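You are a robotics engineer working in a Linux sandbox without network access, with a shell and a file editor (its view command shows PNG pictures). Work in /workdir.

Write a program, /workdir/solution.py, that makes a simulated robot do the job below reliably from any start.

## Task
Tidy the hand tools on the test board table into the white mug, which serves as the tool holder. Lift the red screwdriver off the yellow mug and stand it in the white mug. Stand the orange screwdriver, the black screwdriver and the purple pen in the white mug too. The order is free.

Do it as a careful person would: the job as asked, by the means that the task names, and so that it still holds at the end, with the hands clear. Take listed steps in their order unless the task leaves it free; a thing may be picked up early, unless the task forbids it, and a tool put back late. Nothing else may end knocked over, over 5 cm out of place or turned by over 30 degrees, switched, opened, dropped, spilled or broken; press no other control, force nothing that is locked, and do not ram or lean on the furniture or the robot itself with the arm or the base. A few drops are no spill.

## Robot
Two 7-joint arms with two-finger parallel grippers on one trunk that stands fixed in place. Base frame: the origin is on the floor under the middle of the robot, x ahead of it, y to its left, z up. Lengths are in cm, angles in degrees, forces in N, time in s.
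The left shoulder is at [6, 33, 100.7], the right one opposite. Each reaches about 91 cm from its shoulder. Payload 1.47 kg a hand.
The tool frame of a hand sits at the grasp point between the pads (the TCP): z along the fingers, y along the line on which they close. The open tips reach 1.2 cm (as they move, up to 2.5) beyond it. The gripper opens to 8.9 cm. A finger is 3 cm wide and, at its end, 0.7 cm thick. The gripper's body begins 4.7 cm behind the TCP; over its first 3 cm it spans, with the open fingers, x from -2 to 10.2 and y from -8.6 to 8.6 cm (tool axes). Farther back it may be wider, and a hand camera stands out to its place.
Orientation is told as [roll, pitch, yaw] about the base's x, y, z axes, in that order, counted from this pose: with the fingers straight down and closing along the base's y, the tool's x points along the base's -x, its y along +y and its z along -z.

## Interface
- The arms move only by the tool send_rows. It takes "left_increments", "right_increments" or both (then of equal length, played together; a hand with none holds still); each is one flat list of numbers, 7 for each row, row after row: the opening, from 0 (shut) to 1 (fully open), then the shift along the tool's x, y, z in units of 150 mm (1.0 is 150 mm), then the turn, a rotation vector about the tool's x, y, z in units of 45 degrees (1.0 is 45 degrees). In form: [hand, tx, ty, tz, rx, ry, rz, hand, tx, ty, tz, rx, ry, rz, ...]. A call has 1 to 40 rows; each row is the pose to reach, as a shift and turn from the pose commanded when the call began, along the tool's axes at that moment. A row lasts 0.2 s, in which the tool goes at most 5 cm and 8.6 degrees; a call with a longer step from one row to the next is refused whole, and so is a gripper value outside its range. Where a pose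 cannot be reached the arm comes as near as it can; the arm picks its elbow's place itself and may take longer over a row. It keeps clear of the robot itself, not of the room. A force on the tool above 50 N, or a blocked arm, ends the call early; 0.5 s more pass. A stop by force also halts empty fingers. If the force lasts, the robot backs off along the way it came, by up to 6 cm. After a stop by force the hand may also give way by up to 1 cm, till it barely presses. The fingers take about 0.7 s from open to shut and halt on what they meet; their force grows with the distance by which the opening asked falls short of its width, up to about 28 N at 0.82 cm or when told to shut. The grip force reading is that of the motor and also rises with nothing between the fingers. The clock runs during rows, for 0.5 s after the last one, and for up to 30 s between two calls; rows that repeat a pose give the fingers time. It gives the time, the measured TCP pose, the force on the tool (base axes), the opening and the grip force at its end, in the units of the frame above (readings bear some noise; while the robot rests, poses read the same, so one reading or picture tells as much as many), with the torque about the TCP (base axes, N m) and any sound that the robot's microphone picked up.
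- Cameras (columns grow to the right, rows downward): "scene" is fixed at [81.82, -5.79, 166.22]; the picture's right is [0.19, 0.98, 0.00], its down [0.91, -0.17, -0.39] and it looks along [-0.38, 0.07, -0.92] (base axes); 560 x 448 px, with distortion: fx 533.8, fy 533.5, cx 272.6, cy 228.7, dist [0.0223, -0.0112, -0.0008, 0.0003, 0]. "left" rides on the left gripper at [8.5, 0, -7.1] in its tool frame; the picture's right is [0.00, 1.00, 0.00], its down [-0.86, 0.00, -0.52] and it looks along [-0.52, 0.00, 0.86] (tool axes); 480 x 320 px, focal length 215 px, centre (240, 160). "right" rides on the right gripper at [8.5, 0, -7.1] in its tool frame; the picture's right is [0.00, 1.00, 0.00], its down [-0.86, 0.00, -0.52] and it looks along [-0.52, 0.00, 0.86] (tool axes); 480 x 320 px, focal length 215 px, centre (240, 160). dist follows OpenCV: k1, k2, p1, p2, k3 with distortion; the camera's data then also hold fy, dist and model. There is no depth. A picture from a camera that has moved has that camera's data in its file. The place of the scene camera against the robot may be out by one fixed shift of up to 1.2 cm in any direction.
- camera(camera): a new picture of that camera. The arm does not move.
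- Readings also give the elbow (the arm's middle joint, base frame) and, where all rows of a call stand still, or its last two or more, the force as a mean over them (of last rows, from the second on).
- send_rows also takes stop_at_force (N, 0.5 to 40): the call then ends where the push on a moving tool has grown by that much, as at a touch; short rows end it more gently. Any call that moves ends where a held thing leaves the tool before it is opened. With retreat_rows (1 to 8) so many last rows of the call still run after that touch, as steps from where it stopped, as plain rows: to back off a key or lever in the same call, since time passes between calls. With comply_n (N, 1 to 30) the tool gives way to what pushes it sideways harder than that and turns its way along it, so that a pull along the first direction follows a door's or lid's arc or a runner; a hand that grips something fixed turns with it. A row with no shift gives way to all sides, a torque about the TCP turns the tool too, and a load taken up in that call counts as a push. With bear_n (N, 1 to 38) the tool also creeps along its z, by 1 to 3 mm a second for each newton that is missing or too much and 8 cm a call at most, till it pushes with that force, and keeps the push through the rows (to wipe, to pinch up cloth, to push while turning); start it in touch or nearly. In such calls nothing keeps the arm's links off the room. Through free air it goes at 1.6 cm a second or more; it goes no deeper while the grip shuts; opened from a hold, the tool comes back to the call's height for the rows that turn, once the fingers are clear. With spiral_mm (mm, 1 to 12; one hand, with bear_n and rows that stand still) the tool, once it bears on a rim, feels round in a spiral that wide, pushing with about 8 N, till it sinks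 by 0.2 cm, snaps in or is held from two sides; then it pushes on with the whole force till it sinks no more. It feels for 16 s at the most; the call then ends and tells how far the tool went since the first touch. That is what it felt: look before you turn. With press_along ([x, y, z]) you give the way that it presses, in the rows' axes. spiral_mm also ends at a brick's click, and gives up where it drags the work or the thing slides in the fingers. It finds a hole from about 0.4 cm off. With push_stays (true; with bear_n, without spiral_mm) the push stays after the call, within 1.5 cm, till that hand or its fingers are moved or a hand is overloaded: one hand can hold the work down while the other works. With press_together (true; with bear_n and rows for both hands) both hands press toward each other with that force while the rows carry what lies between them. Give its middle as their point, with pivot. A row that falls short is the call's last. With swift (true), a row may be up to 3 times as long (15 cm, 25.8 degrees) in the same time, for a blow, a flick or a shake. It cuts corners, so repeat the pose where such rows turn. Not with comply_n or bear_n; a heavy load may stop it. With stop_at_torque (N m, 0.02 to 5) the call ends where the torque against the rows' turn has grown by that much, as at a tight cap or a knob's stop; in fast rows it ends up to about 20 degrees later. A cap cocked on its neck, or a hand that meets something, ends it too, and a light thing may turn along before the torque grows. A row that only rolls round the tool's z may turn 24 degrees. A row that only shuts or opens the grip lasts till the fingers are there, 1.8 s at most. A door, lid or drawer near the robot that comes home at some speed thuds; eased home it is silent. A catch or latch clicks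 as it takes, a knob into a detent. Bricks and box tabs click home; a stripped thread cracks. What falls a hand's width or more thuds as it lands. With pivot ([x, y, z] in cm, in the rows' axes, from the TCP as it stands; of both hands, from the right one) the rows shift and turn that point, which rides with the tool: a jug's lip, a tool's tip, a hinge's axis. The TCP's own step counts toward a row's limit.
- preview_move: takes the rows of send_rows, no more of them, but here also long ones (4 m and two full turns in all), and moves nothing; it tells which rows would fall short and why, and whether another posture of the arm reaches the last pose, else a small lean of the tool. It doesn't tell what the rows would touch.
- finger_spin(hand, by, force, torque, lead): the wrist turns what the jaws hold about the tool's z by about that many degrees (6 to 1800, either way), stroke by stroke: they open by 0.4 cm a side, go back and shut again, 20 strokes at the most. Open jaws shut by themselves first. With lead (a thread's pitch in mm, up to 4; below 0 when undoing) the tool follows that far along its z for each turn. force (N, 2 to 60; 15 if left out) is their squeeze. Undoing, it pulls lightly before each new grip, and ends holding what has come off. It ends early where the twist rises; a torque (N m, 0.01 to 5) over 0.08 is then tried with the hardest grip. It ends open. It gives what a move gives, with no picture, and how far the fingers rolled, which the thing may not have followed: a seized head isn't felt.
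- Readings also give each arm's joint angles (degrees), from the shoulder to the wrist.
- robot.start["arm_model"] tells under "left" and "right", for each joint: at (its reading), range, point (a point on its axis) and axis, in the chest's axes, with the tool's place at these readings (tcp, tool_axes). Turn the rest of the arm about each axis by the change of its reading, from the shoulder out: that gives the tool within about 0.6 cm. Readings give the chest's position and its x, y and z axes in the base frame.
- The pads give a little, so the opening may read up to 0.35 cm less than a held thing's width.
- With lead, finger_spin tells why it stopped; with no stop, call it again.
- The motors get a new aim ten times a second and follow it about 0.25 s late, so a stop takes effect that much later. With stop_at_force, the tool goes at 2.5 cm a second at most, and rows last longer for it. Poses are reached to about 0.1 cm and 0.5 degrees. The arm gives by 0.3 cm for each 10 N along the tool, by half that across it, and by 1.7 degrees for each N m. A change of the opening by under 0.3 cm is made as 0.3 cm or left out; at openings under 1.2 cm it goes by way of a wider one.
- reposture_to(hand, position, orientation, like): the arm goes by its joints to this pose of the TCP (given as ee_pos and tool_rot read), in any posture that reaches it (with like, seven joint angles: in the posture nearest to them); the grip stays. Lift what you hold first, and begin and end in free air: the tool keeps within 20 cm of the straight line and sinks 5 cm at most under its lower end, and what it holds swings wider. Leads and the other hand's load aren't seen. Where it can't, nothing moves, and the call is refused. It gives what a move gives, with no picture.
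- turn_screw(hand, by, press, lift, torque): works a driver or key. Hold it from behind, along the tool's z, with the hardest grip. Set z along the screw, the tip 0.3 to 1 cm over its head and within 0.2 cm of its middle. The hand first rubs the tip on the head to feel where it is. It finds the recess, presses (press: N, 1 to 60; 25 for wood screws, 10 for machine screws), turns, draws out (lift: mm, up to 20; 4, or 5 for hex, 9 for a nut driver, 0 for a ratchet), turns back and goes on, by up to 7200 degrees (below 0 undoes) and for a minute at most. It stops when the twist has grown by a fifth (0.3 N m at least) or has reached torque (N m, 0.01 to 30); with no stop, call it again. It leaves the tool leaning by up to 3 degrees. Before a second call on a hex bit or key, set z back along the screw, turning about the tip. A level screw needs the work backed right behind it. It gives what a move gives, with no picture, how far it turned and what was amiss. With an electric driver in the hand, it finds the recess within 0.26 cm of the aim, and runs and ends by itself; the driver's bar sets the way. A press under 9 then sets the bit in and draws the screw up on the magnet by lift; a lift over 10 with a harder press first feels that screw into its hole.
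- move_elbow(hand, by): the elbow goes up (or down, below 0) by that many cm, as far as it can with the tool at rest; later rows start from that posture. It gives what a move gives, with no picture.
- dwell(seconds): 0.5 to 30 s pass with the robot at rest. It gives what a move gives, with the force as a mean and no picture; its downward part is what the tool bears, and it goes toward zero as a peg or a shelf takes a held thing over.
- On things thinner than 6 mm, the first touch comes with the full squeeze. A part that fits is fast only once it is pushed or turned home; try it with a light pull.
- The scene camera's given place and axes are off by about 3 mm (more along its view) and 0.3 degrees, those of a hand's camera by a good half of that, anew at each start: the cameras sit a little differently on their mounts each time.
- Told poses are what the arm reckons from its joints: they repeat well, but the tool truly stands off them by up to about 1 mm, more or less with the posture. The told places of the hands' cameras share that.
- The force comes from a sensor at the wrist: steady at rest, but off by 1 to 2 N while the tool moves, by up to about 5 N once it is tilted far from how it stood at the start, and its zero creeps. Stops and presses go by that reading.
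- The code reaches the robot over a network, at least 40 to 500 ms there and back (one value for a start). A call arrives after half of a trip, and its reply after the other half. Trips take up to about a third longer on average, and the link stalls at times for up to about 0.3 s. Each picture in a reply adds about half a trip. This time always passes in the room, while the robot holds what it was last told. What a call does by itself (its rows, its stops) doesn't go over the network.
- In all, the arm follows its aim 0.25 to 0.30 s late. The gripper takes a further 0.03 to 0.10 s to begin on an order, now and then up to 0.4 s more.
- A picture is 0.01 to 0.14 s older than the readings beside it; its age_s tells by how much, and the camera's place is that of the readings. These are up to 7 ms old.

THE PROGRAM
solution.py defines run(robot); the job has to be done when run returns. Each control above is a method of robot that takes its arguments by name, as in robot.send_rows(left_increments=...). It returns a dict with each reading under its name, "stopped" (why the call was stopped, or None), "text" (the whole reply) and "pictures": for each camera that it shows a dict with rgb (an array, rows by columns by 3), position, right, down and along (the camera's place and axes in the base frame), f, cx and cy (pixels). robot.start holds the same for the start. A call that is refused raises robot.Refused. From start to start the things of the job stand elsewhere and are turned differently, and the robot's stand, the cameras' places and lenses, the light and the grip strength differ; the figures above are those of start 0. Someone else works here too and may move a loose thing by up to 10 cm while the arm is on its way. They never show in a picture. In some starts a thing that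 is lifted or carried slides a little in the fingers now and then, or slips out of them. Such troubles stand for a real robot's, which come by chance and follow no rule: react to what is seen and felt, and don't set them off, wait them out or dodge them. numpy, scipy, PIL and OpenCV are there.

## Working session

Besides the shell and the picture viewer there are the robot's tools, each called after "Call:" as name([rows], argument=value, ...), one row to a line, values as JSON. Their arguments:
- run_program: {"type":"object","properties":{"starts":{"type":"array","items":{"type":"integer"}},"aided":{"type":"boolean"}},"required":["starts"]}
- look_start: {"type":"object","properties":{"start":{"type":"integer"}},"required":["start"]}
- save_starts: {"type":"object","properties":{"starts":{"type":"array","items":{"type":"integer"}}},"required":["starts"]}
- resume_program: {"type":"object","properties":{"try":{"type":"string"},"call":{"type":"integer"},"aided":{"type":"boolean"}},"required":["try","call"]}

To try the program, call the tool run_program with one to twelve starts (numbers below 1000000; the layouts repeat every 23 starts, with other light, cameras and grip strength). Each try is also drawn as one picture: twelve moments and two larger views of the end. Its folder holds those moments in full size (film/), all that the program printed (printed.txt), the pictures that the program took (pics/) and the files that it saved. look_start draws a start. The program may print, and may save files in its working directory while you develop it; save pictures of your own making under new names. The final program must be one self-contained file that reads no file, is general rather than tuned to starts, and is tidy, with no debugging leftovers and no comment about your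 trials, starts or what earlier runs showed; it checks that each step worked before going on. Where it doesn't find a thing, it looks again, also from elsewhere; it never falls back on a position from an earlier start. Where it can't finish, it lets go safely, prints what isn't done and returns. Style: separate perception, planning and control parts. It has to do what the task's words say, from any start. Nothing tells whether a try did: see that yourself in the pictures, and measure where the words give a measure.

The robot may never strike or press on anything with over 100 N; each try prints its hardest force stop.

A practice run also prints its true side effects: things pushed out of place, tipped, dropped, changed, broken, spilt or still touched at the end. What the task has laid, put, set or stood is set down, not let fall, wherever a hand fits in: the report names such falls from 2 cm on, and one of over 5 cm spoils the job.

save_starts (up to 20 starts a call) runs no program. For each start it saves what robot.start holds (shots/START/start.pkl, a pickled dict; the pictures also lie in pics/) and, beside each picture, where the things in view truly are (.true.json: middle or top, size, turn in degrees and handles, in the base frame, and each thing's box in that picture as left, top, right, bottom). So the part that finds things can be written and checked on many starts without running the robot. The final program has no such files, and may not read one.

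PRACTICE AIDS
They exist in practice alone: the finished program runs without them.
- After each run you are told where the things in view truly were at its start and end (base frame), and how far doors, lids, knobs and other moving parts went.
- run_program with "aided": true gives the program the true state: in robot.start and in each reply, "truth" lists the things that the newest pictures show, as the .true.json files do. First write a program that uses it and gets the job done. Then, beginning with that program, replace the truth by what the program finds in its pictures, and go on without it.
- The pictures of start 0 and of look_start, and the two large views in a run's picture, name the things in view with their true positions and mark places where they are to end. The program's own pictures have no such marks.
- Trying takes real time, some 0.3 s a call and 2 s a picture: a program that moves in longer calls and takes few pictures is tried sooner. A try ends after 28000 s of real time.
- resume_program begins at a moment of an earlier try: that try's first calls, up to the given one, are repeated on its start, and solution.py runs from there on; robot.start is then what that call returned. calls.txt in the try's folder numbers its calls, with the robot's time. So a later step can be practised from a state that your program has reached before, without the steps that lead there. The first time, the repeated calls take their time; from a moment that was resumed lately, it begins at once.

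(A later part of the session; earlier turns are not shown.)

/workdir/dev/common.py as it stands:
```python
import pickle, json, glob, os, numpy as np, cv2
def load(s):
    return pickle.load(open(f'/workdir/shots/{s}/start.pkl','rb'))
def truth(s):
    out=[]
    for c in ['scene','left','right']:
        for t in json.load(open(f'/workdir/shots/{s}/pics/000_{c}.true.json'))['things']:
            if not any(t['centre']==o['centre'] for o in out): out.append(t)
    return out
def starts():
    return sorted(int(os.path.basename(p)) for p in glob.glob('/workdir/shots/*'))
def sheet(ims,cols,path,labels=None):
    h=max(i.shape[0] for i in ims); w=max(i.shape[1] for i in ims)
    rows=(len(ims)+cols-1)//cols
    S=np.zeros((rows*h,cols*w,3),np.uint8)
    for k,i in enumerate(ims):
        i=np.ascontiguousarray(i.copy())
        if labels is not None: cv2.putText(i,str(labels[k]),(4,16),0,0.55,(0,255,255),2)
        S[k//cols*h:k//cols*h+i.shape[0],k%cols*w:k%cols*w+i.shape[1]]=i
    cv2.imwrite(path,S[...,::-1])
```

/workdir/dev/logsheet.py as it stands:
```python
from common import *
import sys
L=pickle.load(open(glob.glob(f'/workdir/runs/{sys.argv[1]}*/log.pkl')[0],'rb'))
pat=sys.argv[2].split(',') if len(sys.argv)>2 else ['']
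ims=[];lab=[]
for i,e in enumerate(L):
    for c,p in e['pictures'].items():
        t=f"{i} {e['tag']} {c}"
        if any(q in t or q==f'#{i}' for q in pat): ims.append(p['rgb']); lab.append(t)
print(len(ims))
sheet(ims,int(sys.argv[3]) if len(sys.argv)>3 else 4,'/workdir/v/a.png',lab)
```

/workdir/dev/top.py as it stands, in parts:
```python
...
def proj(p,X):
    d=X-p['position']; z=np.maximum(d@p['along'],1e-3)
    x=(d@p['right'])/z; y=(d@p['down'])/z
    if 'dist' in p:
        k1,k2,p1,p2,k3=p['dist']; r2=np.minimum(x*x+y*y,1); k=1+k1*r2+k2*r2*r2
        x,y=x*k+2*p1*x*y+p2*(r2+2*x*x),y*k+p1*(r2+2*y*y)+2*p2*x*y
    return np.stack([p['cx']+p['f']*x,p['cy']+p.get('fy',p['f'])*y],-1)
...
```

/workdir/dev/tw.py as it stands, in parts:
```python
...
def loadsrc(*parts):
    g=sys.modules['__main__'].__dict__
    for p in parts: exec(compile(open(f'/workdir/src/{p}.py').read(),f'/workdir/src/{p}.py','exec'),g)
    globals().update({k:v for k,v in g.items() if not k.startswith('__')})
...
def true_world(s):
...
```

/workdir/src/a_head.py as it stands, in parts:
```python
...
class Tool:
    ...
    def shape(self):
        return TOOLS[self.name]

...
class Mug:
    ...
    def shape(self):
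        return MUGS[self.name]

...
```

Call:
run_program(starts=[2,11,13,15,9,22], aided=true)

```text
start 2: the program ran to its end; ended at 308 s after 179 calls; force stops 0; side effects: none; picture: runs/008_start2/film.png
truly, at the start (base frame, cm): terminal screwdriver middle [39.1, -25.1, 82.7], turned 0.0 degrees; mug middle [55.3, -28.7, 78.5], turned 97.0 degrees; terminal screwdriver middle [39.0, -35.7, 73.9], turned 0.0 degrees; terminal screwdriver middle [41.1, -41.3, 73.9], turned -164.0 degrees; pen middle [42.0, -52.1, 73.4], turned -52.0 degrees; door entry panel middle [48.5, -10.0, 86.6], turned -88.0 degrees; mug middle [39.0, -23.2, 77.6], turned 90.0 degrees; circuit board middle [53.2, -53.8, 73.6], turned 82.0 degrees; antistatic bag middle [68.5, -8.4, 73.8]
truly, at the end (base frame, cm): terminal screwdriver middle [56.6, -29.8, 80.2], turned -91.0 degrees; mug middle [55.3, -28.7, 78.5], turned 97.0 degrees; terminal screwdriver middle [64.0, -38.2, 73.8], turned 60.0 degrees; terminal screwdriver middle [55.0, -30.3, 80.0], turned -60.0 degrees; pen middle [53.3, -29.8, 80.2], turned -52.0 degrees; mug middle [39.0, -23.2, 77.6], turned 90.0 degrees; door entry panel middle [48.5, -10.0, 86.6], turned -88.0 degrees; circuit board middle [53.2, -53.8, 73.6], turned 82.0 degrees
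truly, parts that move: system test board three key slides from 0 (shut) to 2 (open) mm: -0 at the start, -0 to -0 on the way, -0 at the end; system test board six key slides from 0 (shut) to 2 (open) mm: -0 at the start, -0 to -0 on the way, -0 at the end; system test board nine key slides from 0 (shut) to 2 (open) mm: -0 at the start, -0 to -0 on the way, -0 at the end; system test board eight key slides from 0 (shut) to 2 (open) mm: -0 at the start, -0 to -0 on the way, -0 at the end; system test board hash key slides from 0 (shut) to 2 (open) mm: -0 at the start, -0 to -0 on the way, -0 at the end; system test board zero key slides from 0 (shut) to 2 (open) mm: -0 at the start, -0 to -0 on the way, -0 at the end; system test board one key slides from 0 (shut) to 2 (open) mm: -0 at the start, -0 to -0 on the way, -0 at the end; system test board four key slides from 0 (shut) to 2 (open) mm: -0 at the start, -0 to -0 on the way, -0 at the end
red right  6.0 beta 0.0
   set True [0.03 0.   0.06] [0.0, 0.1, 0.4] tip [0.05 0.3  0.  ] [-0.04 -0.2  -0.98]
orange right relay 7.0 beta -14.0
   hand mid orange w 1.66 26.0 dmid [-0.06  0.02  0.31] dax [0.02 0.01 0.36] t 106.4
   set True [ 0.07 -0.04  0.37] [0.1, 0.3, 0.3] tip [12.21 -0.87  0.3 ] [ 0.5   0.87 -0.  ]
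   hand down orange w 1.66 25.3 dmid [-0.06  0.    0.51] dax [ 0.02 -0.    0.38] t 112.8
   moved left orange orange [ 67.75 -31.5   73.9 ] [ 0.5   0.87 -0.  ] -> [ 67.45 -32.22  70.87] [ 0.46  0.8  -0.39]
orange right  1.7 beta 35.0
   hand closed orange w 0.0 21.4 dmid [-0.03  0.01  0.01] dax [ 0. -0. -0.] t 134.7
   hand lifted orange w 0.0 21.0 dmid [-3.41  5.94 18.06] dax [ 0. -0. -0.] t 138.9
   LOST
orange right  1.4 beta 45.0
   hand closed orange w 0.0 21.2 dmid [-0.03 -0.03  0.07] dax [-0.01 -0.01  0.01] t 154.2
   hand lifted orange w 0.0 21.1 dmid [-6.62  5.86 17.13] dax [-0.01 -0.01  0.01] t 158.2
   LOST
orange right  1.3 beta 45.0
   hand closed orange w 0.0 21.5 dmid [ 0.02 -0.01 -0.04] dax [ 0.  0. -0.] t 173.3
   hand lifted orange w 0.0 21.0 dmid [-6.34  6.15 17.01] dax [ 0.  0. -0.] t 177.4
   LOST
black right  5.6 beta 12.0
   set True [0.01 0.03 0.16] [-0.1, 0.1, -0.1] tip [ 0.61 -0.51  0.  ] [ 0.15 -0.13 -0.98]
purple right  7.0 beta 25.0
   hand above purple w 0.7 26.0 dmid [-0.24  0.02  0.41] dax [-0.02  0.    0.03] t 273.0
   set True [-0.02  0.09  0.02] [-0.5, 0.4, -0.2] tip [-0.3 -1.   0. ] [ 0.21 -0.09 -0.97]
END {'red': np.True_, 'orange': np.False_, 'black': np.True_, 'purple': np.True_}
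[('red', np.float64(80.0), 29), ('purple', np.float64(80.4), 17), ('orange', np.float64(73.7), 67), ('black', np.float64(79.8), 33)]

start 11: the program ran to its end; ended at 297 s after 171 calls; force stops 0; side effects: terminal screwdriver on the floor; picture: runs/008_start11/film.png
truly, at the start (base frame, cm): terminal screwdriver middle [34.1, -25.0, 82.7], turned 0.0 degrees; mug middle [49.9, -33.5, 78.5], turned 176.0 degrees; terminal screwdriver middle [34.0, -35.6, 73.9], turned 0.0 degrees; terminal screwdriver middle [44.1, -42.5, 73.9], turned -169.0 degrees; pen middle [33.0, -49.6, 73.4], turned -154.0 degrees; door entry panel middle [43.9, -10.4, 86.9], turned -86.0 degrees; circuit board middle [48.2, -53.7, 73.6], turned 82.0 degrees; mug middle [34.0, -23.1, 77.6], turned 90.0 degrees; relay middle [61.2, -43.8, 74.7], turned 10.0 degrees
truly, at the end (base frame, cm): terminal screwdriver middle [52.2, -31.4, 80.9], turned -102.0 degrees; mug middle [49.9, -33.5, 78.5], turned 176.0 degrees; terminal screwdriver middle [61.6, -34.4, 73.8], turned 50.0 degrees; pen middle [50.3, -32.1, 80.2], turned -45.0 degrees; mug middle [34.0, -23.1, 77.6], turned 90.0 degrees; door entry panel middle [43.9, -10.4, 86.9], turned -86.0 degrees; circuit board middle [48.2, -53.7, 73.6], turned 82.0 degrees
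truly, parts that move: system test board three key slides from 0 (shut) to 2 (open) mm: -0 at the start, -0 to -0 on the way, -0 at the end; system test board one key slides from 0 (shut) to 2 (open) mm: -0 at the start, -0 to -0 on the way, -0 at the end; system test board four key slides from 0 (shut) to 2 (open) mm: -0 at the start, -0 to -0 on the way, -0 at the end; test board flat six call button slides from 0 (shut) to 2 (open) mm: -0 at the start, -0 to -0 on the way, -0 at the end; test board flat five call button slides from 0 (shut) to 2 (open) mm: -0 at the start, -0 to -0 on the way, -0 at the end; test board flat four call button slides from 0 (shut) to 2 (open) mm: -0 at the start, -0 to -0 on the way, -0 at the end; test board flat three call button slides from 0 (shut) to 2 (open) mm: -0 at the start, -0 to -0 on the way, -0 at the end; test board flat two call button slides from 0 (shut) to 2 (open) mm: -0 at the start, -0 to -0 on the way, -0 at the end
red right  7.1 beta 0.0
   set True [0.01 0.01 0.1 ] [-0.2, 0.8, 0.6] tip [0.05 0.3  0.  ] [-0.04 -0.2  -0.98]
orange right relay 8.5 beta -14.0
   set True [0.09 0.07 3.36] [0.0, 0.2, 0.7] tip [15.9   2.13  0.3 ] [ 0.5   0.87 -0.  ]
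   moved left orange orange [ 67.75 -31.5   73.9 ] [ 0.5   0.87 -0.  ] -> [ 63.48 -32.16  66.9 ] [ 0.25  0.3  -0.92]
orange right  1.2 beta 45.0
   hand closed orange w 0.0 23.0 dmid [ 0.   -0.03  0.03] dax [ 0.  0. -0.] t 126.0
   hand lifted orange w 0.0 22.4 dmid [ 8.81  0.02 21.33] dax [ 0.  0. -0.] t 130.7
   LOST
orange right  1.1 beta 45.0
   hand closed orange w 0.0 22.7 dmid [-0.01 -0.04 -0.  ] dax [-0.  0.  0.] t 145.6
   hand lifted orange w 0.0 23.1 dmid [ 8.52  0.06 21.55] dax [-0.  0.  0.] t 150.2
   LOST
orange right  1.1 beta 45.0
   hand closed orange w 0.0 22.4 dmid [ 0.02 -0.1   0.  ] dax [-0.   -0.01 -0.  ] t 165.2
   hand lifted orange w 0.0 22.7 dmid [ 8.6  -0.21 21.45] dax [-0. -0.  0.] t 169.8
   LOST
black right relay 10.0 beta 180.0
   set False [-0.02  0.03 -1.18] [0.2, 0.3, 0.0] tip [-1.35 39.89  0.3 ] [ 0.87 -0.5   0.  ]
   !SOUND 127 heard thud
   moved left black black [50.5   6.25 73.9 ] [ 0.87 -0.5   0.  ] -> [50.91  4.51 -6.1 ] [ 0.33  0.2  -0.92]
purple right  2.7 beta 35.0
   set True [0.02 0.08 0.05] [0.6, 0.7, 0.7] tip [ 0.61 -0.51  0.  ] [ 0.23 -0.19 -0.95]
END {'red': np.True_, 'orange': np.False_, 'black': np.False_, 'purple': np.True_}
[('red', np.float64(80.7), 15), ('purple', np.float64(80.4), 15), ('orange', np.float64(73.6), 23), ('black', np.float64(0.6), 23)]

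start 13: the program ran to its end; ended at 259 s after 180 calls; force stops 0; side effects: none; picture: runs/008_start13/film.png
truly, at the start (base frame, cm): terminal screwdriver middle [49.7, 5.6, 82.7], turned 45.0 degrees; mug middle [72.2, 19.4, 78.5], turned 75.0 degrees; terminal screwdriver middle [57.1, -2.0, 73.9], turned 45.0 degrees; terminal screwdriver middle [60.7, -6.9, 73.9], turned 45.0 degrees; pen middle [69.6, -14.7, 73.4], turned 135.0 degrees; door entry panel middle [45.7, 22.9, 86.6], turned -43.0 degrees; mug middle [48.3, 6.8, 77.6], turned 135.0 degrees
truly, at the end (base frame, cm): terminal screwdriver middle [72.2, 15.4, 80.9], turned 102.0 degrees; mug middle [72.2, 19.4, 78.5], turned 75.0 degrees; terminal screwdriver middle [71.5, 18.4, 80.0], turned -133.0 degrees; terminal screwdriver middle [70.0, 15.8, 81.0], turned 44.0 degrees; pen middle [73.6, 15.6, 80.4], turned 103.0 degrees; door entry panel middle [45.7, 22.9, 86.6], turned -43.0 degrees
truly, parts that move: system test board one key slides from 0 (shut) to 2 (open) mm: -0 at the start, -0 to -0 on the way, -0 at the end; system test board four key slides from 0 (shut) to 2 (open) mm: -0 at the start, -0 to -0 on the way, -0 at the end; system test board two key slides from 0 (shut) to 2 (open) mm: -0 at the start, -0 to -0 on the way, -0 at the end; system test board seven key slides from 0 (shut) to 2 (open) mm: -0 at the start, -0 to -0 on the way, -0 at the end; system test board five key slides from 0 (shut) to 2 (open) mm: -0 at the start, -0 to -0 on the way, -0 at the end; system test board three key slides from 0 (shut) to 2 (open) mm: -0 at the start, -0 to -0 on the way, -0 at the end; system test board star key slides from 0 (shut) to 2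 (open) mm: -0 at the start, -0 to -0 on the way, -0 at the end; system test board eight key slides from 0 (shut) to 2 (open) mm: -0 at the start, -0 to -0 on the way, -0 at the end
red left  2.3 beta 35.0
   set True [0.01 0.02 0.1 ] [-0.1, -0.2, -0.2] tip [ 0.05 -0.3   0.  ] [-0.04  0.2  -0.98]
orange left  3.1 beta 45.0
   set True [ 0.04 -0.08  0.11] [0.8, 0.0, 1.0] tip [-0.93  0.47  0.  ] [-0.13 -0.19 -0.97]
black left  5.5 beta 45.0
   set True [0.04 0.02 0.02] [-0.1, -0.6, -0.4] tip [-0.92 -0.77  0.  ] [ 0.1   0.08 -0.99]
purple right relay 9.8 beta 12.0
   set True [-0.04  0.03  0.16] [0.3, 0.2, 0.5] tip [  2.45 -15.97  -0.23] [0.87 0.5  0.  ]
purple left  5.5 beta 45.0
   set True [0.   0.04 0.11] [0.2, -0.6, -0.1] tip [ 1.56 -0.01  0.  ] [-0.03  0.15 -0.99]
END {'red': np.True_, 'orange': np.True_, 'black': np.True_, 'purple': np.True_}
[('red', np.float64(80.7), 16), ('purple', np.float64(80.6), 16), ('orange', np.float64(79.8), 25), ('black', np.float64(80.8), 9)]

start 15: the program ran to its end; ended at 221 s after 152 calls; force stops 0; side effects: none; picture: runs/008_start15/film.png
truly, at the start (base frame, cm): terminal screwdriver middle [57.3, 6.1, 82.7], turned 0.0 degrees; mug middle [81.0, 5.7, 78.5], turned -100.0 degrees; terminal screwdriver middle [69.2, -0.7, 73.9], turned 83.0 degrees; terminal screwdriver middle [44.5, -8.9, 73.9], turned 86.0 degrees; pen middle [57.5, -19.2, 73.4], turned 168.0 degrees; door entry panel middle [66.7, 21.2, 86.6], turned -88.0 degrees; mug middle [57.2, 8.0, 77.6], turned 90.0 degrees
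truly, at the end (base frame, cm): terminal screwdriver middle [81.5, 8.3, 80.0], turned -151.0 degrees; mug middle [81.0, 5.7, 78.5], turned -102.0 degrees; terminal screwdriver middle [81.7, 5.8, 80.2], turned 176.0 degrees; terminal screwdriver middle [84.3, 8.6, 80.9], turned 110.0 degrees; pen middle [82.1, 9.9, 80.3], turned -144.0 degrees; door entry panel middle [66.7, 21.2, 86.6], turned -88.0 degrees
truly, parts that move: test board flat six call button slides from 0 (shut) to 2 (open) mm: -0 at the start, -0 to -0 on the way, -0 at the end; system test board one key slides from 0 (shut) to 2 (open) mm: -0 at the start, -0 to -0 on the way, -0 at the end; system test board two key slides from 0 (shut) to 2 (open) mm: -0 at the start, -0 to -0 on the way, -0 at the end; system test board four key slides from 0 (shut) to 2 (open) mm: -0 at the start, -0 to -0 on the way, -0 at the end; system test board three key slides from 0 (shut) to 2 (open) mm: -0 at the start, -0 to -0 on the way, -0 at the end; system test board five key slides from 0 (shut) to 2 (open) mm: -0 at the start, -0 to -0 on the way, -0 at the end; system test board seven key slides from 0 (shut) to 2 (open) mm: -0 at the start, -0 to -0 on the way, -0 at the end; system test board six key slides from 0 (shut) to 2 (open) mm: -0 at the start, -0 to -0 on the way, -0 at the end
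red left  3.6 beta 25.0
   set True [-0.   -0.    0.07] [1.4, -0.3, 2.2] tip [0.23 0.19 0.  ] [-0.16 -0.13 -0.98]
orange right  4.9 beta 25.0
   set True [-0.01  0.01 -0.02] [0.8, 0.7, 1.6] tip [-0.41 -0.96  0.  ] [-0.22  0.06 -0.97]
black right  7.6 beta 35.0
   set True [-0.03  0.    0.14] [0.2, 1.4, 2.0] tip [1.47 0.53 0.  ] [-0.08  0.13 -0.99]
   MUG moved down black white [81.34  7.62] [81.64  7.4 ] -103.0 3
purple right  9.7 beta 25.0
   set True [ 0.05  0.08 -0.07] [1.1, 0.6, 1.6] tip [-1.19  1.01  0.  ] [-0.07 -0.14 -0.99]
END {'red': np.True_, 'orange': np.True_, 'black': np.True_, 'purple': np.True_}
[('red', np.float64(79.8), 31), ('purple', np.float64(80.5), 18), ('orange', np.float64(80.0), 4), ('black', np.float64(80.7), 8)]

start 9: the program ran to its end; ended at 336 s after 209 calls; force stops 0; side effects: none; picture: runs/008_start9/film.png
truly, at the start (base frame, cm): terminal screwdriver middle [46.0, 16.4, 82.7], turned 45.0 degrees; mug middle [67.4, 15.9, 78.5], turned -165.0 degrees; terminal screwdriver middle [57.8, 23.0, 73.9], turned -144.0 degrees; terminal screwdriver middle [52.8, 6.1, 73.9], turned -137.0 degrees; pen middle [67.7, -3.3, 73.4], turned -136.0 degrees; door entry panel middle [41.9, 33.7, 86.6], turned -43.0 degrees; mug middle [44.6, 17.7, 77.6], turned 135.0 degrees
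truly, at the end (base frame, cm): terminal screwdriver middle [69.2, 16.0, 80.0], turned 85.0 degrees; mug middle [67.4, 15.9, 78.5], turned -165.0 degrees; terminal screwdriver middle [69.6, 18.5, 80.8], turned -71.0 degrees; terminal screwdriver middle [68.0, 6.5, 73.8], turned 30.0 degrees; pen middle [70.9, 17.1, 79.7], turned -82.0 degrees; door entry panel middle [41.9, 33.7, 86.6], turned -43.0 degrees; mug middle [44.6, 17.7, 77.6], turned 135.0 degrees; antistatic bag middle [57.9, 46.0, 73.8]
truly, parts that move: system test board one key slides from 0 (shut) to 2 (open) mm: -0 at the start, -0 to -0 on the way, -0 at the end; system test board two key slides from 0 (shut) to 2 (open) mm: -0 at the start, -0 to -0 on the way, -0 at the end; system test board four key slides from 0 (shut) to 2 (open) mm: -0 at the start, -0 to -0 on the way, -0 at the end; system test board five key slides from 0 (shut) to 2 (open) mm: -0 at the start, -0 to -0 on the way, -0 at the end; system test board seven key slides from 0 (shut) to 2 (open) mm: -0 at the start, -0 to -0 on the way, -0 at the end; system test board six key slides from 0 (shut) to 2 (open) mm: -0 at the start, -0 to -0 on the way, -0 at the end; system test board eight key slides from 0 (shut) to 2 (open) mm: -0 at the start, -0 to -0 on the way, -0 at the end; system test board star key slides from 0 (shut) to 2 (open) mm: -0 at the start, -0 to -0 on the way, -0 at the end
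red left  2.5 beta 35.0
   set True [ 0.04  0.01 -0.05] [-2.5, 1.3, -0.7] tip [-0.05 -0.3   0.  ] [ 0.04  0.2  -0.98]
orange left  3.8 beta 25.0
   set True [-0.01  0.02  0.2 ] [0.4, -1.9, 0.5] tip [1.04 0.12 0.  ] [ 0.06 -0.22 -0.97]
black left relay 8.9 beta 12.0
   hand above black w 1.76 24.9 dmid [ 0.31 -0.08  0.  ] dax [-0. -0.  0.] t 148.5
   set True [-0.02  0.03 -0.02] [-0.4, -0.5, 0.9] tip [ 5.21 -6.65  0.3 ] [0.87 0.5  0.  ]
   moved left black black [74.5   9.75 73.9 ] [0.87 0.5  0.  ] -> [73.98  9.95 70.87] [ 0.8   0.46 -0.39]
black left  3.5 beta 45.0
   hand closed black w 0.0 18.6 dmid [ 0.04 -0.   -0.01] dax [ 0. -0. -0.] t 180.4
   hand lifted black w 0.0 19.1 dmid [-7.17 -0.1  17.99] dax [-0. -0. -0.] t 184.2
   LOST
black left  3.5 beta 45.0
   hand closed black w 0.0 20.2 dmid [0.02 0.08 0.02] dax [ 0.    0.01 -0.  ] t 198.1
   hand lifted black w 0.0 20.5 dmid [-7.13  0.08 17.85] dax [ 0.    0.01 -0.  ] t 201.8
   LOST
black left  3.5 beta 45.0
   hand closed black w 0.0 20.4 dmid [-0.01 -0.02 -0.04] dax [0. 0. 0.] t 215.5
   hand lifted black w 0.0 20.5 dmid [-7.18 -0.02 17.88] dax [ 0.  0. -0.] t 219.3
   LOST
purple right relay 10.0 beta -160.0
   set True [ 0.02  0.   -0.09] [-0.3, -0.5, 1.1] tip [-16.83  -4.55  -0.23] [-0.5  -0.87 -0.  ]
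purple left  4.4 beta 45.0
   set True [ 0.08 -0.03  0.05] [0.5, -0.9, 0.8] tip [ 1.47 -0.53  0.  ] [-0.08 -0.13 -0.99]
END {'red': np.True_, 'orange': np.True_, 'black': np.False_, 'purple': np.True_}
[('red', np.float64(79.8), 31), ('purple', np.float64(79.9), 16), ('orange', np.float64(80.6), 12), ('black', np.float64(73.7), 67)]

start 22: the program ran to its end; ended at 228 s after 152 calls; force stops 0; side effects: none; picture: runs/008_start22/film.png
truly, at the start (base frame, cm): terminal screwdriver middle [41.9, -28.9, 82.7], turned 0.0 degrees; mug middle [64.8, -21.0, 78.5], turned -7.0 degrees; terminal screwdriver middle [63.2, -42.4, 73.9], turned 98.0 degrees; terminal screwdriver middle [38.5, -50.9, 73.9], turned 52.0 degrees; pen middle [53.5, -37.3, 73.4], turned 94.0 degrees; door entry panel middle [51.3, -13.8, 86.6], turned -88.0 degrees; circuit board middle [56.0, -57.6, 73.6], turned 82.0 degrees; mug middle [41.8, -27.0, 77.6], turned 90.0 degrees; relay middle [69.0, -47.7, 74.7], turned 10.0 degrees
truly, at the end (base frame, cm): terminal screwdriver middle [63.1, -19.2, 80.1], turned -174.0 degrees; mug middle [64.7, -20.9, 78.5], turned -13.0 degrees; terminal screwdriver middle [62.2, -20.9, 80.0], turned -29.0 degrees; terminal screwdriver middle [64.0, -21.0, 80.1], turned 83.0 degrees; pen middle [61.6, -22.0, 79.7], turned -27.0 degrees; mug middle [41.8, -27.0, 77.6], turned 90.0 degrees; door entry panel middle [51.3, -13.8, 86.6], turned -88.0 degrees
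truly, parts that move: system test board three key slides from 0 (shut) to 2 (open) mm: -0 at the start, -0 to -0 on the way, -0 at the end; system test board two key slides from 0 (shut) to 2 (open) mm: -0 at the start, -0 to -0 on the way, -0 at the end; system test board six key slides from 0 (shut) to 2 (open) mm: -0 at the start, -0 to -0 on the way, -0 at the end; system test board five key slides from 0 (shut) to 2 (open) mm: -0 at the start, -0 to -0 on the way, -0 at the end; system test board one key slides from 0 (shut) to 2 (open) mm: -0 at the start, -0 to -0 on the way, -0 at the end; system test board nine key slides from 0 (shut) to 2 (open) mm: -0 at the start, -0 to -0 on the way, -0 at the end; system test board four key slides from 0 (shut) to 2 (open) mm: -0 at the start, -0 to -0 on the way, -0 at the end; system test board eight key slides from 0 (shut) to 2 (open) mm: -0 at the start, -0 to -0 on the way, -0 at the end
red right  5.3 beta 12.0
   set True [ 0.01 -0.01  0.07] [-0.5, 0.1, 0.0] tip [0.05 0.3  0.  ] [-0.04 -0.2  -0.98]
orange right  3.4 beta 35.0
   hand above orange w 1.79 28.0 dmid [-0.18 -0.04  0.29] dax [-0.06  0.05  0.08] t 91.3
   hand mid orange w 1.79 27.9 dmid [-0.28 -0.05  0.28] dax [-0.07  0.06  0.09] t 96.8
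   set True [-0.06  0.02  0.15] [-0.5, 0.0, -0.1] tip [ 0.75 -0.27  0.  ] [ 0.19 -0.07 -0.98]
   MUG moved down orange white [ 62.86 -20.76] [ 62.8  -20.46] -13.0 0
   hand down orange w 1.79 27.9 dmid [-0.15 -0.02  0.31] dax [-0.06  0.05  0.08] t 102.7
black right  5.5 beta 45.0
   set True [ 0.06  0.   -0.05] [-0.6, 0.1, 0.2] tip [ 1.13 -0.41  0.  ] [-0.12  0.04 -0.99]
purple right  7.2 beta 45.0
   set True [-0.02  0.07  0.99] [-0.6, 0.7, 0.1] tip [-0.28 -1.54  0.  ] [ 0.16  0.01 -0.99]
END {'red': np.True_, 'orange': np.True_, 'black': np.True_, 'purple': np.True_}
[('red', np.float64(79.9), 20), ('purple', np.float64(79.9), 27), ('orange', np.float64(79.8), 32), ('black', np.float64(79.9), 24)]
```

```bash
cd /workdir/dev; python logsheet.py 008_start11 "mid orange,down orange,left orange,above black,mid black,down black,parked,end" 4; cp ../v/a.png ../v/b.png; python logsheet.py 008_start15 "mid,down,mug " 4
```

```text
11
13
```

View /workdir/v/b.png

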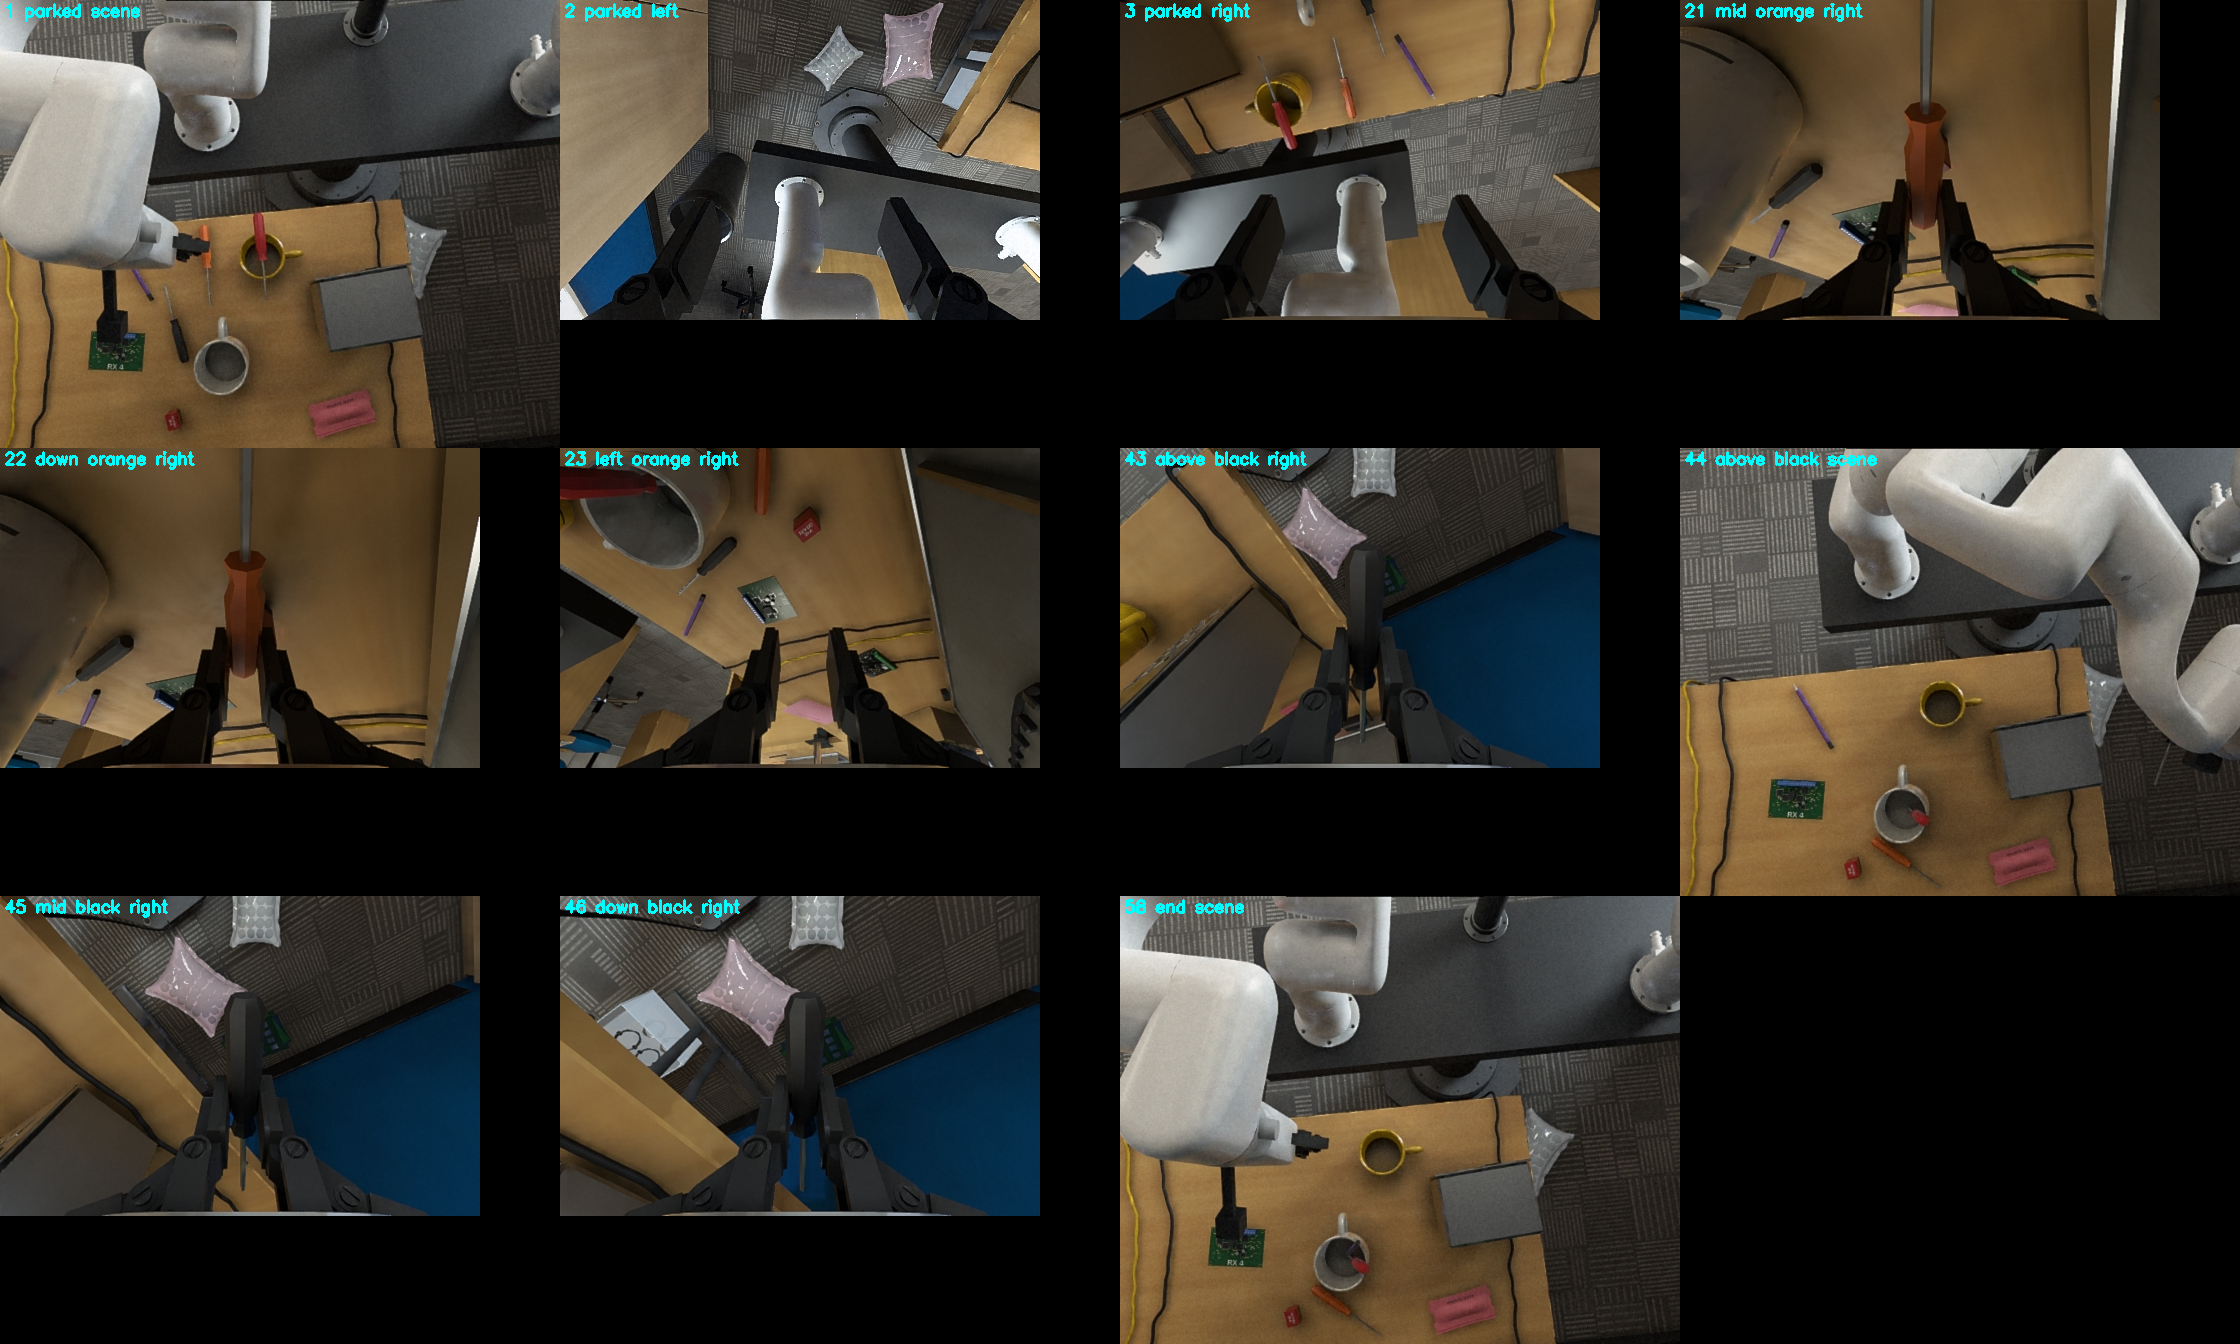

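View /workdir/v/a.png

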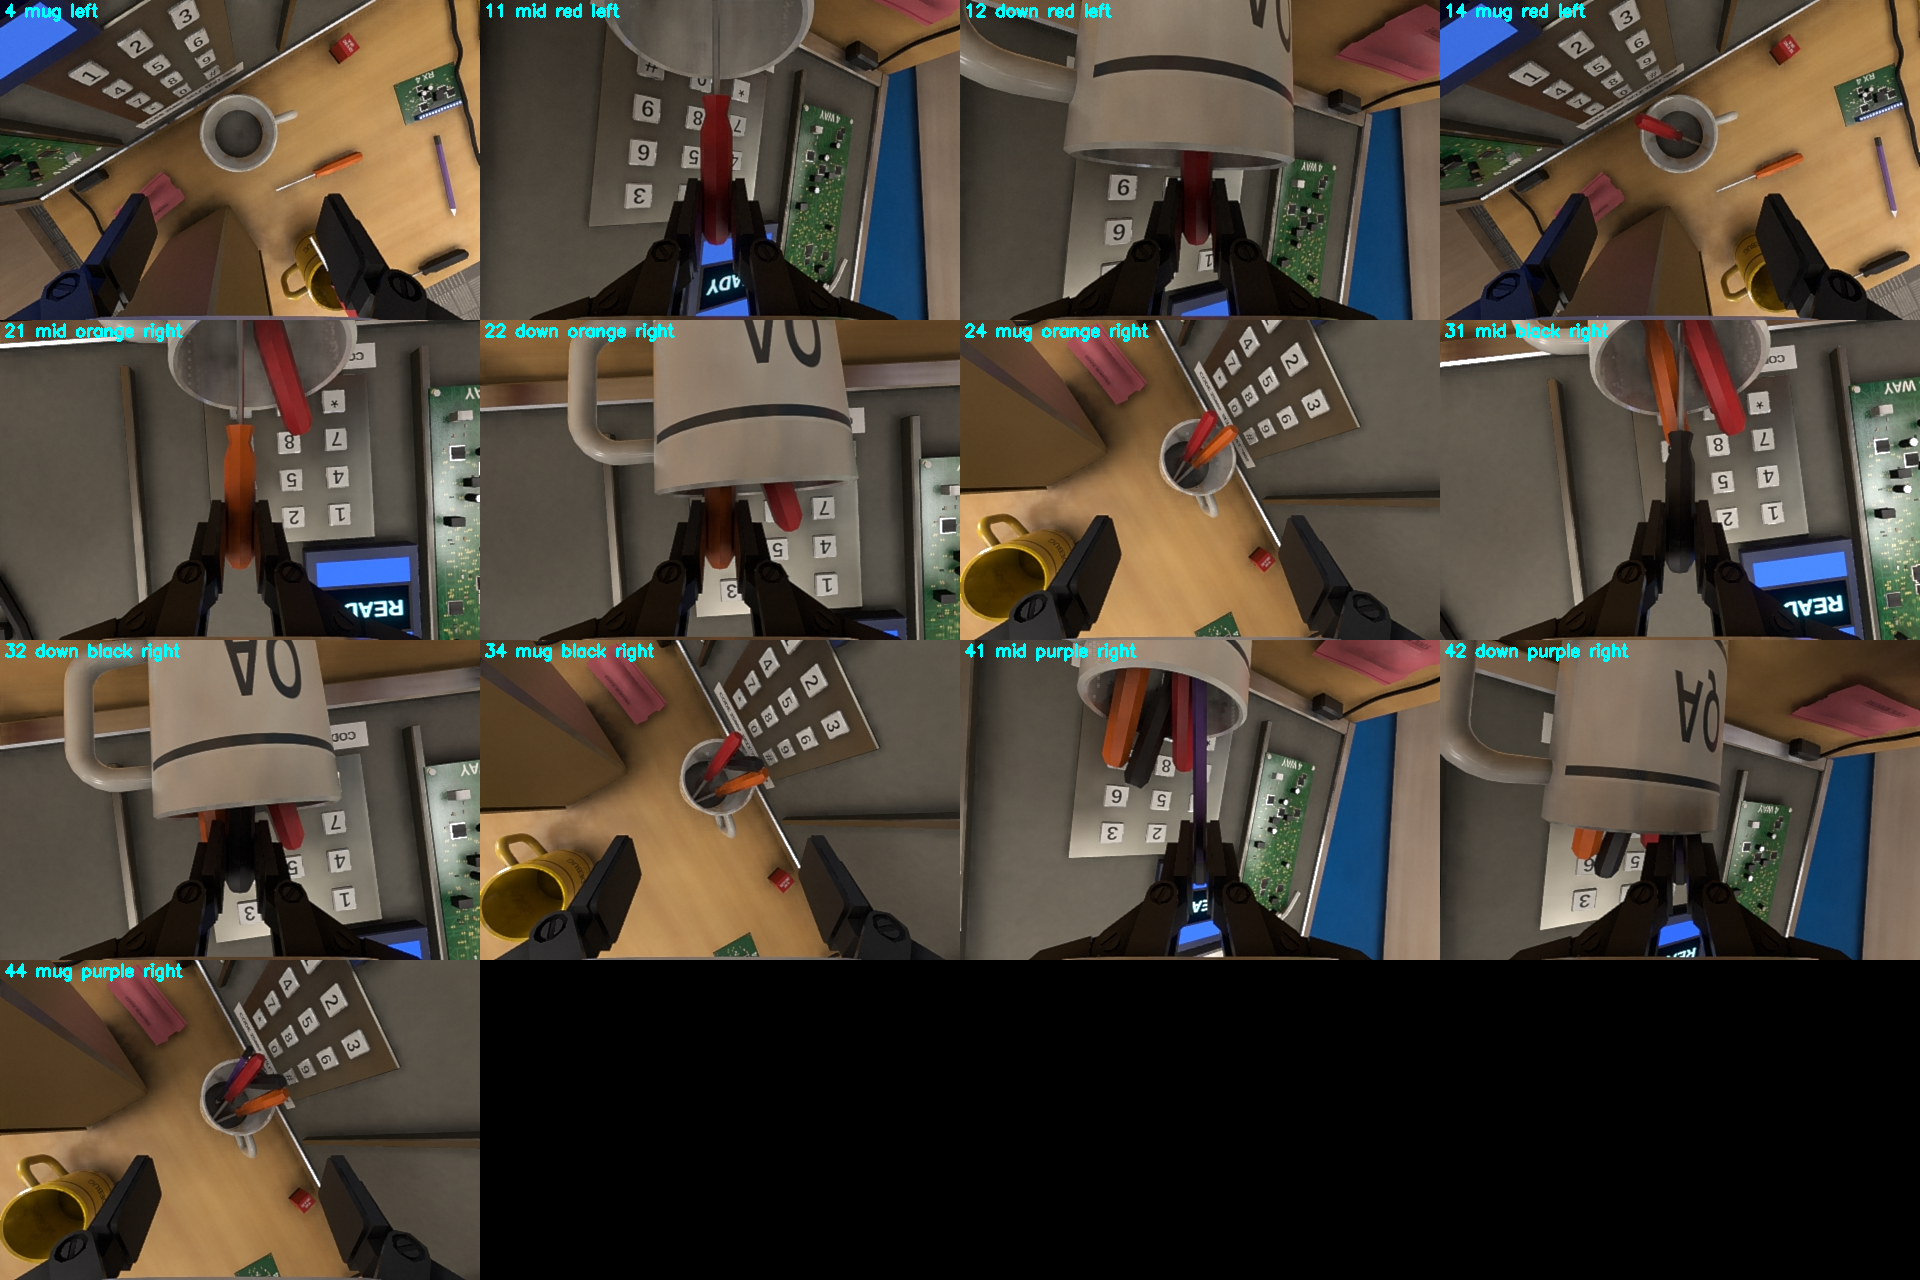

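```bash
cd /workdir/dev; cat > data.py <<'E'
from tw import *
def logs():
    for f in sorted(glob.glob('/workdir/runs/*/log.pkl')):
        yield f.split('/')[-2], pickle.load(open(f,'rb'))
E
cat > col.py <<'E'
from data import *
from top import proj
loadsrc('a_head','c_plan')
np.set_printoptions(precision=2,suppress=True,linewidth=170)
rows={}
def samp(p,X):
    px=proj(p,X); h,w=p['rgb'].shape[:2]
    ok=(px[:,0]>2)&(px[:,0]<w-3)&(px[:,1]>2)&(px[:,1]<h-3)&((X-p['position'])@p['along']>1)
    return p['rgb'][px[ok,1].round().astype(int),px[ok,0].round().astype(int)].astype(float)
def hsv(c): return cv2.cvtColor(np.float32(c/255)[None],cv2.COLOR_RGB2HSV)[0]
for s in starts():
    d=load(s); w=true_world(s)
    for c,p in d['pictures'].items():
        H=cv2.cvtColor(np.float32(p['rgb']/255),cv2.COLOR_RGB2HSV)
        m=(H[...,0]>22)&(H[...,0]<45)&(H[...,1]>0.35)&(H[...,2]>0.2)
        if m.mean()<0.03: continue
        wood=np.median(p['rgb'][m],0)
        print(s,c,round(m.mean(),2),wood,hsv(wood[None])[0],np.percentile(H[m][:,0],[5,95]),np.percentile(H[m][:,1],[5,95]),np.percentile(H[m][:,2],[5,95])) if s<14 else 0
E
python col.py
```

```text
0 scene 0.36 [119.  86.  51.] [30.88  0.57  0.47] [30.   34.29] [0.38 0.63] [0.26 0.65]
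0 right 0.36 [144. 106.  57.] [33.79  0.6   0.56] [31.36 37.5 ] [0.43 0.67] [0.27 0.74]
0 left 0.31 [143. 107.  61.] [33.66  0.57  0.56] [31.67 36.83] [0.42 0.62] [0.31 0.77]
2 scene 0.36 [148. 108.  58.] [33.33  0.61  0.58] [31.46 35.29] [0.52 0.65] [0.35 0.71]
2 right 0.69 [173. 118.  62.] [30.27  0.64  0.68] [28.93 36.77] [0.36 0.7 ] [0.31 0.91]
2 left 0.43 [160. 118.  72.] [31.36  0.55  0.63] [30.64 37.76] [0.37 0.72] [0.33 0.89]
3 scene 0.29 [134. 103.  67.] [32.24  0.5   0.53] [30.   35.42] [0.44 0.56] [0.27 0.72]
3 right 0.31 [168. 126.  76.] [32.61  0.55  0.66] [30.  35.9] [0.42 0.63] [0.33 0.86]
3 left 0.25 [148. 110.  67.] [31.85  0.55  0.58] [27.57 35.85] [0.39 0.62] [0.29 0.74]
4 scene 0.29 [136. 106.  64.] [35.    0.53  0.53] [31.76 37.58] [0.38 0.58] [0.25 0.8 ]
4 right 0.28 [127.  99.  57.] [36.    0.55  0.5 ] [34.   39.47] [0.43 0.6 ] [0.26 0.62]
4 left 0.27 [154. 115.  65.] [33.71  0.58  0.6 ] [30.77 36.67] [0.41 0.63] [0.27 0.8 ]
6 scene 0.44 [163. 125.  73.] [34.67  0.55  0.64] [32.46 37.06] [0.44 0.59] [0.31 0.81]
6 right 0.37 [180. 137.  78.] [34.71  0.57  0.71] [31.58 37.07] [0.41 0.64] [0.37 0.92]
6 left 0.35 [167. 125.  70.] [34.02  0.58  0.65] [30.87 37.08] [0.42 0.63] [0.31 0.88]
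8 scene 0.37 [151. 115.  69.] [33.66  0.54  0.59] [30.81 36.59] [0.45 0.6 ] [0.28 0.78]
8 right 0.36 [165. 119.  67.] [31.84  0.59  0.65] [29.21 34.44] [0.42 0.65] [0.31 0.84]
8 left 0.36 [159. 118.  68.] [32.97  0.57  0.62] [30.   35.36] [0.43 0.63] [0.31 0.81]
9 scene 0.43 [167. 119.  63.] [32.31  0.62  0.65] [30.31 33.87] [0.54 0.66] [0.31 0.84]
9 right 0.4 [164. 123.  67.] [34.64  0.59  0.64] [32.67 36.14] [0.48 0.64] [0.38 0.78]
9 left 0.34 [168. 124.  69.] [33.33  0.59  0.66] [31.54 36.77] [0.41 0.69] [0.29 0.87]
10 scene 0.43 [150. 112.  63.] [33.79  0.58  0.59] [32.31 36.36] [0.48 0.62] [0.29 0.73]
10 right 0.38 [138. 101.  55.] [33.25  0.6   0.54] [30.91 37.89] [0.49 0.72] [0.31 0.67]
10 left 0.32 [135.  99.  55.] [33.    0.59  0.53] [30.   36.15] [0.45 0.65] [0.27 0.72]
11 scene 0.3 [124.  92.  53.] [32.96  0.57  0.49] [30.59 36.67] [0.5  0.61] [0.31 0.64]
11 right 0.54 [116.  87.  49.] [34.03  0.58  0.45] [32.4  37.22] [0.51 0.64] [0.23 0.56]
11 left 0.25 [144. 112.  66.] [35.38  0.54  0.56] [31.67 38.33] [0.36 0.6 ] [0.33 0.75]
12 scene 0.37 [113.  85.  49.] [33.75  0.57  0.44] [32. 36.] [0.5  0.62] [0.28 0.6 ]
12 right 0.62 [126.  91.  49.] [32.73  0.61  0.49] [30.91 34.55] [0.5  0.67] [0.23 0.64]
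12 left 0.37 [139. 100.  63.] [29.21  0.55  0.55] [26.47 37.64] [0.37 0.78] [0.3  0.85]
13 scene 0.34 [142. 105.  58.] [33.57  0.59  0.56] [30.91 36.52] [0.46 0.65] [0.25 0.67]
13 right 0.39 [141. 101.  53.] [32.73  0.62  0.55] [30.7  36.25] [0.42 0.71] [0.24 0.69]
13 left 0.37 [145. 101.  52.] [31.61  0.64  0.57] [29.32 34.55] [0.4 0.7] [0.24 0.75]
```

```bash
cd /workdir/dev; python - <<'E'
from common import *
ims=[];lab=[]
for s in [s for s in starts() if s<23]:
    ims.append(load(s)['pictures']['scene']['rgb']); lab.append(s)
ims=[cv2.resize(i,None,fx=0.8,fy=0.8,interpolation=cv2.INTER_AREA) for i in ims]
sheet(ims,5,'../v/a.png',lab)
for s in [s for s in starts() if s<23]:
    p=load(s)['pictures']['scene']; print(s,np.round(p['position']),np.round(p['along'],2),round(p['f']),np.round(load(s)['left_ee_pos']),np.round(load(s)['right_ee_pos']))
E
```

```text
0 [ 82.  -6. 166.] [-0.38  0.07 -0.92] 534 [ 36.  15. 110.] [ 36. -16. 110.]
2 [ 46. -13. 171.] [-0.13 -0.15 -0.98] 607 [ 39.  -4. 106.] [ 40. -46. 112.]
3 [ 75.   7. 170.] [-0.34 -0.07 -0.94] 516 [ 36.  15. 116.] [ 35. -18. 116.]
4 [ 81.  -5. 173.] [-0.29  0.07 -0.95] 509 [ 38.  11. 110.] [ 36. -16. 115.]
6 [ 60. -12. 169.] [-0.09  0.25 -0.96] 571 [ 37.  13. 114.] [ 36. -15. 113.]
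8 [ 76.  -6. 170.] [-0.25  0.05 -0.97] 542 [ 38.   7. 106.] [ 35. -18. 111.]
9 [ 57. -10. 178.] [-0.1   0.19 -0.98] 607 [ 40.  24. 109.] [ 55. -33. 109.]
10 [ 56. -16. 169.] [-0.01  0.17 -0.98] 509 [ 36.  15. 113.] [ 40. -23. 106.]
11 [ 41. -25. 173.] [-0.13  0.01 -0.99] 519 [ 32.  -2. 116.] [ 40. -53. 113.]
12 [ 48.  -7. 173.] [-0.14 -0.34 -0.93] 607 [ 46.  -2. 110.] [ 44. -47. 105.]
13 [ 72. -20. 172.] [-0.19  0.25 -0.95] 512 [ 38.  11. 107.] [ 41. -22. 109.]
14 [ 82.   8. 174.] [-0.39  0.06 -0.92] 581 [ 37.  13. 115.] [ 37. -12. 108.]
15 [ 32.  19. 172.] [ 0.26 -0.26 -0.93] 550 [ 42.  19. 106.] [ 42. -19. 108.]
16 [ 35. -21. 172.] [-0.1  -0.1  -0.99] 585 [ 32.  -3. 114.] [ 41. -49. 108.]
17 [ 23. -14. 169.] [ 0.26  0.23 -0.94] 466 [ 44.  16. 107.] [ 44. -23. 110.]
18 [ 68. -20. 166.] [-0.18  0.37 -0.91] 580 [ 42.  19. 113.] [ 36. -15. 116.]
19 [ 51. -42. 168.] [-0.13  0.24 -0.96] 552 [ 46.  -2. 108.] [ 39. -53. 109.]
21 [ 60. -20. 165.] [-0.33 -0.1  -0.94] 596 [ 31.  -6. 116.] [ 40. -49. 112.]
22 [ 50. -15. 172.] [-0.1  -0.15 -0.98] 566 [ 39.  -5. 108.] [ 38. -51. 106.]
```

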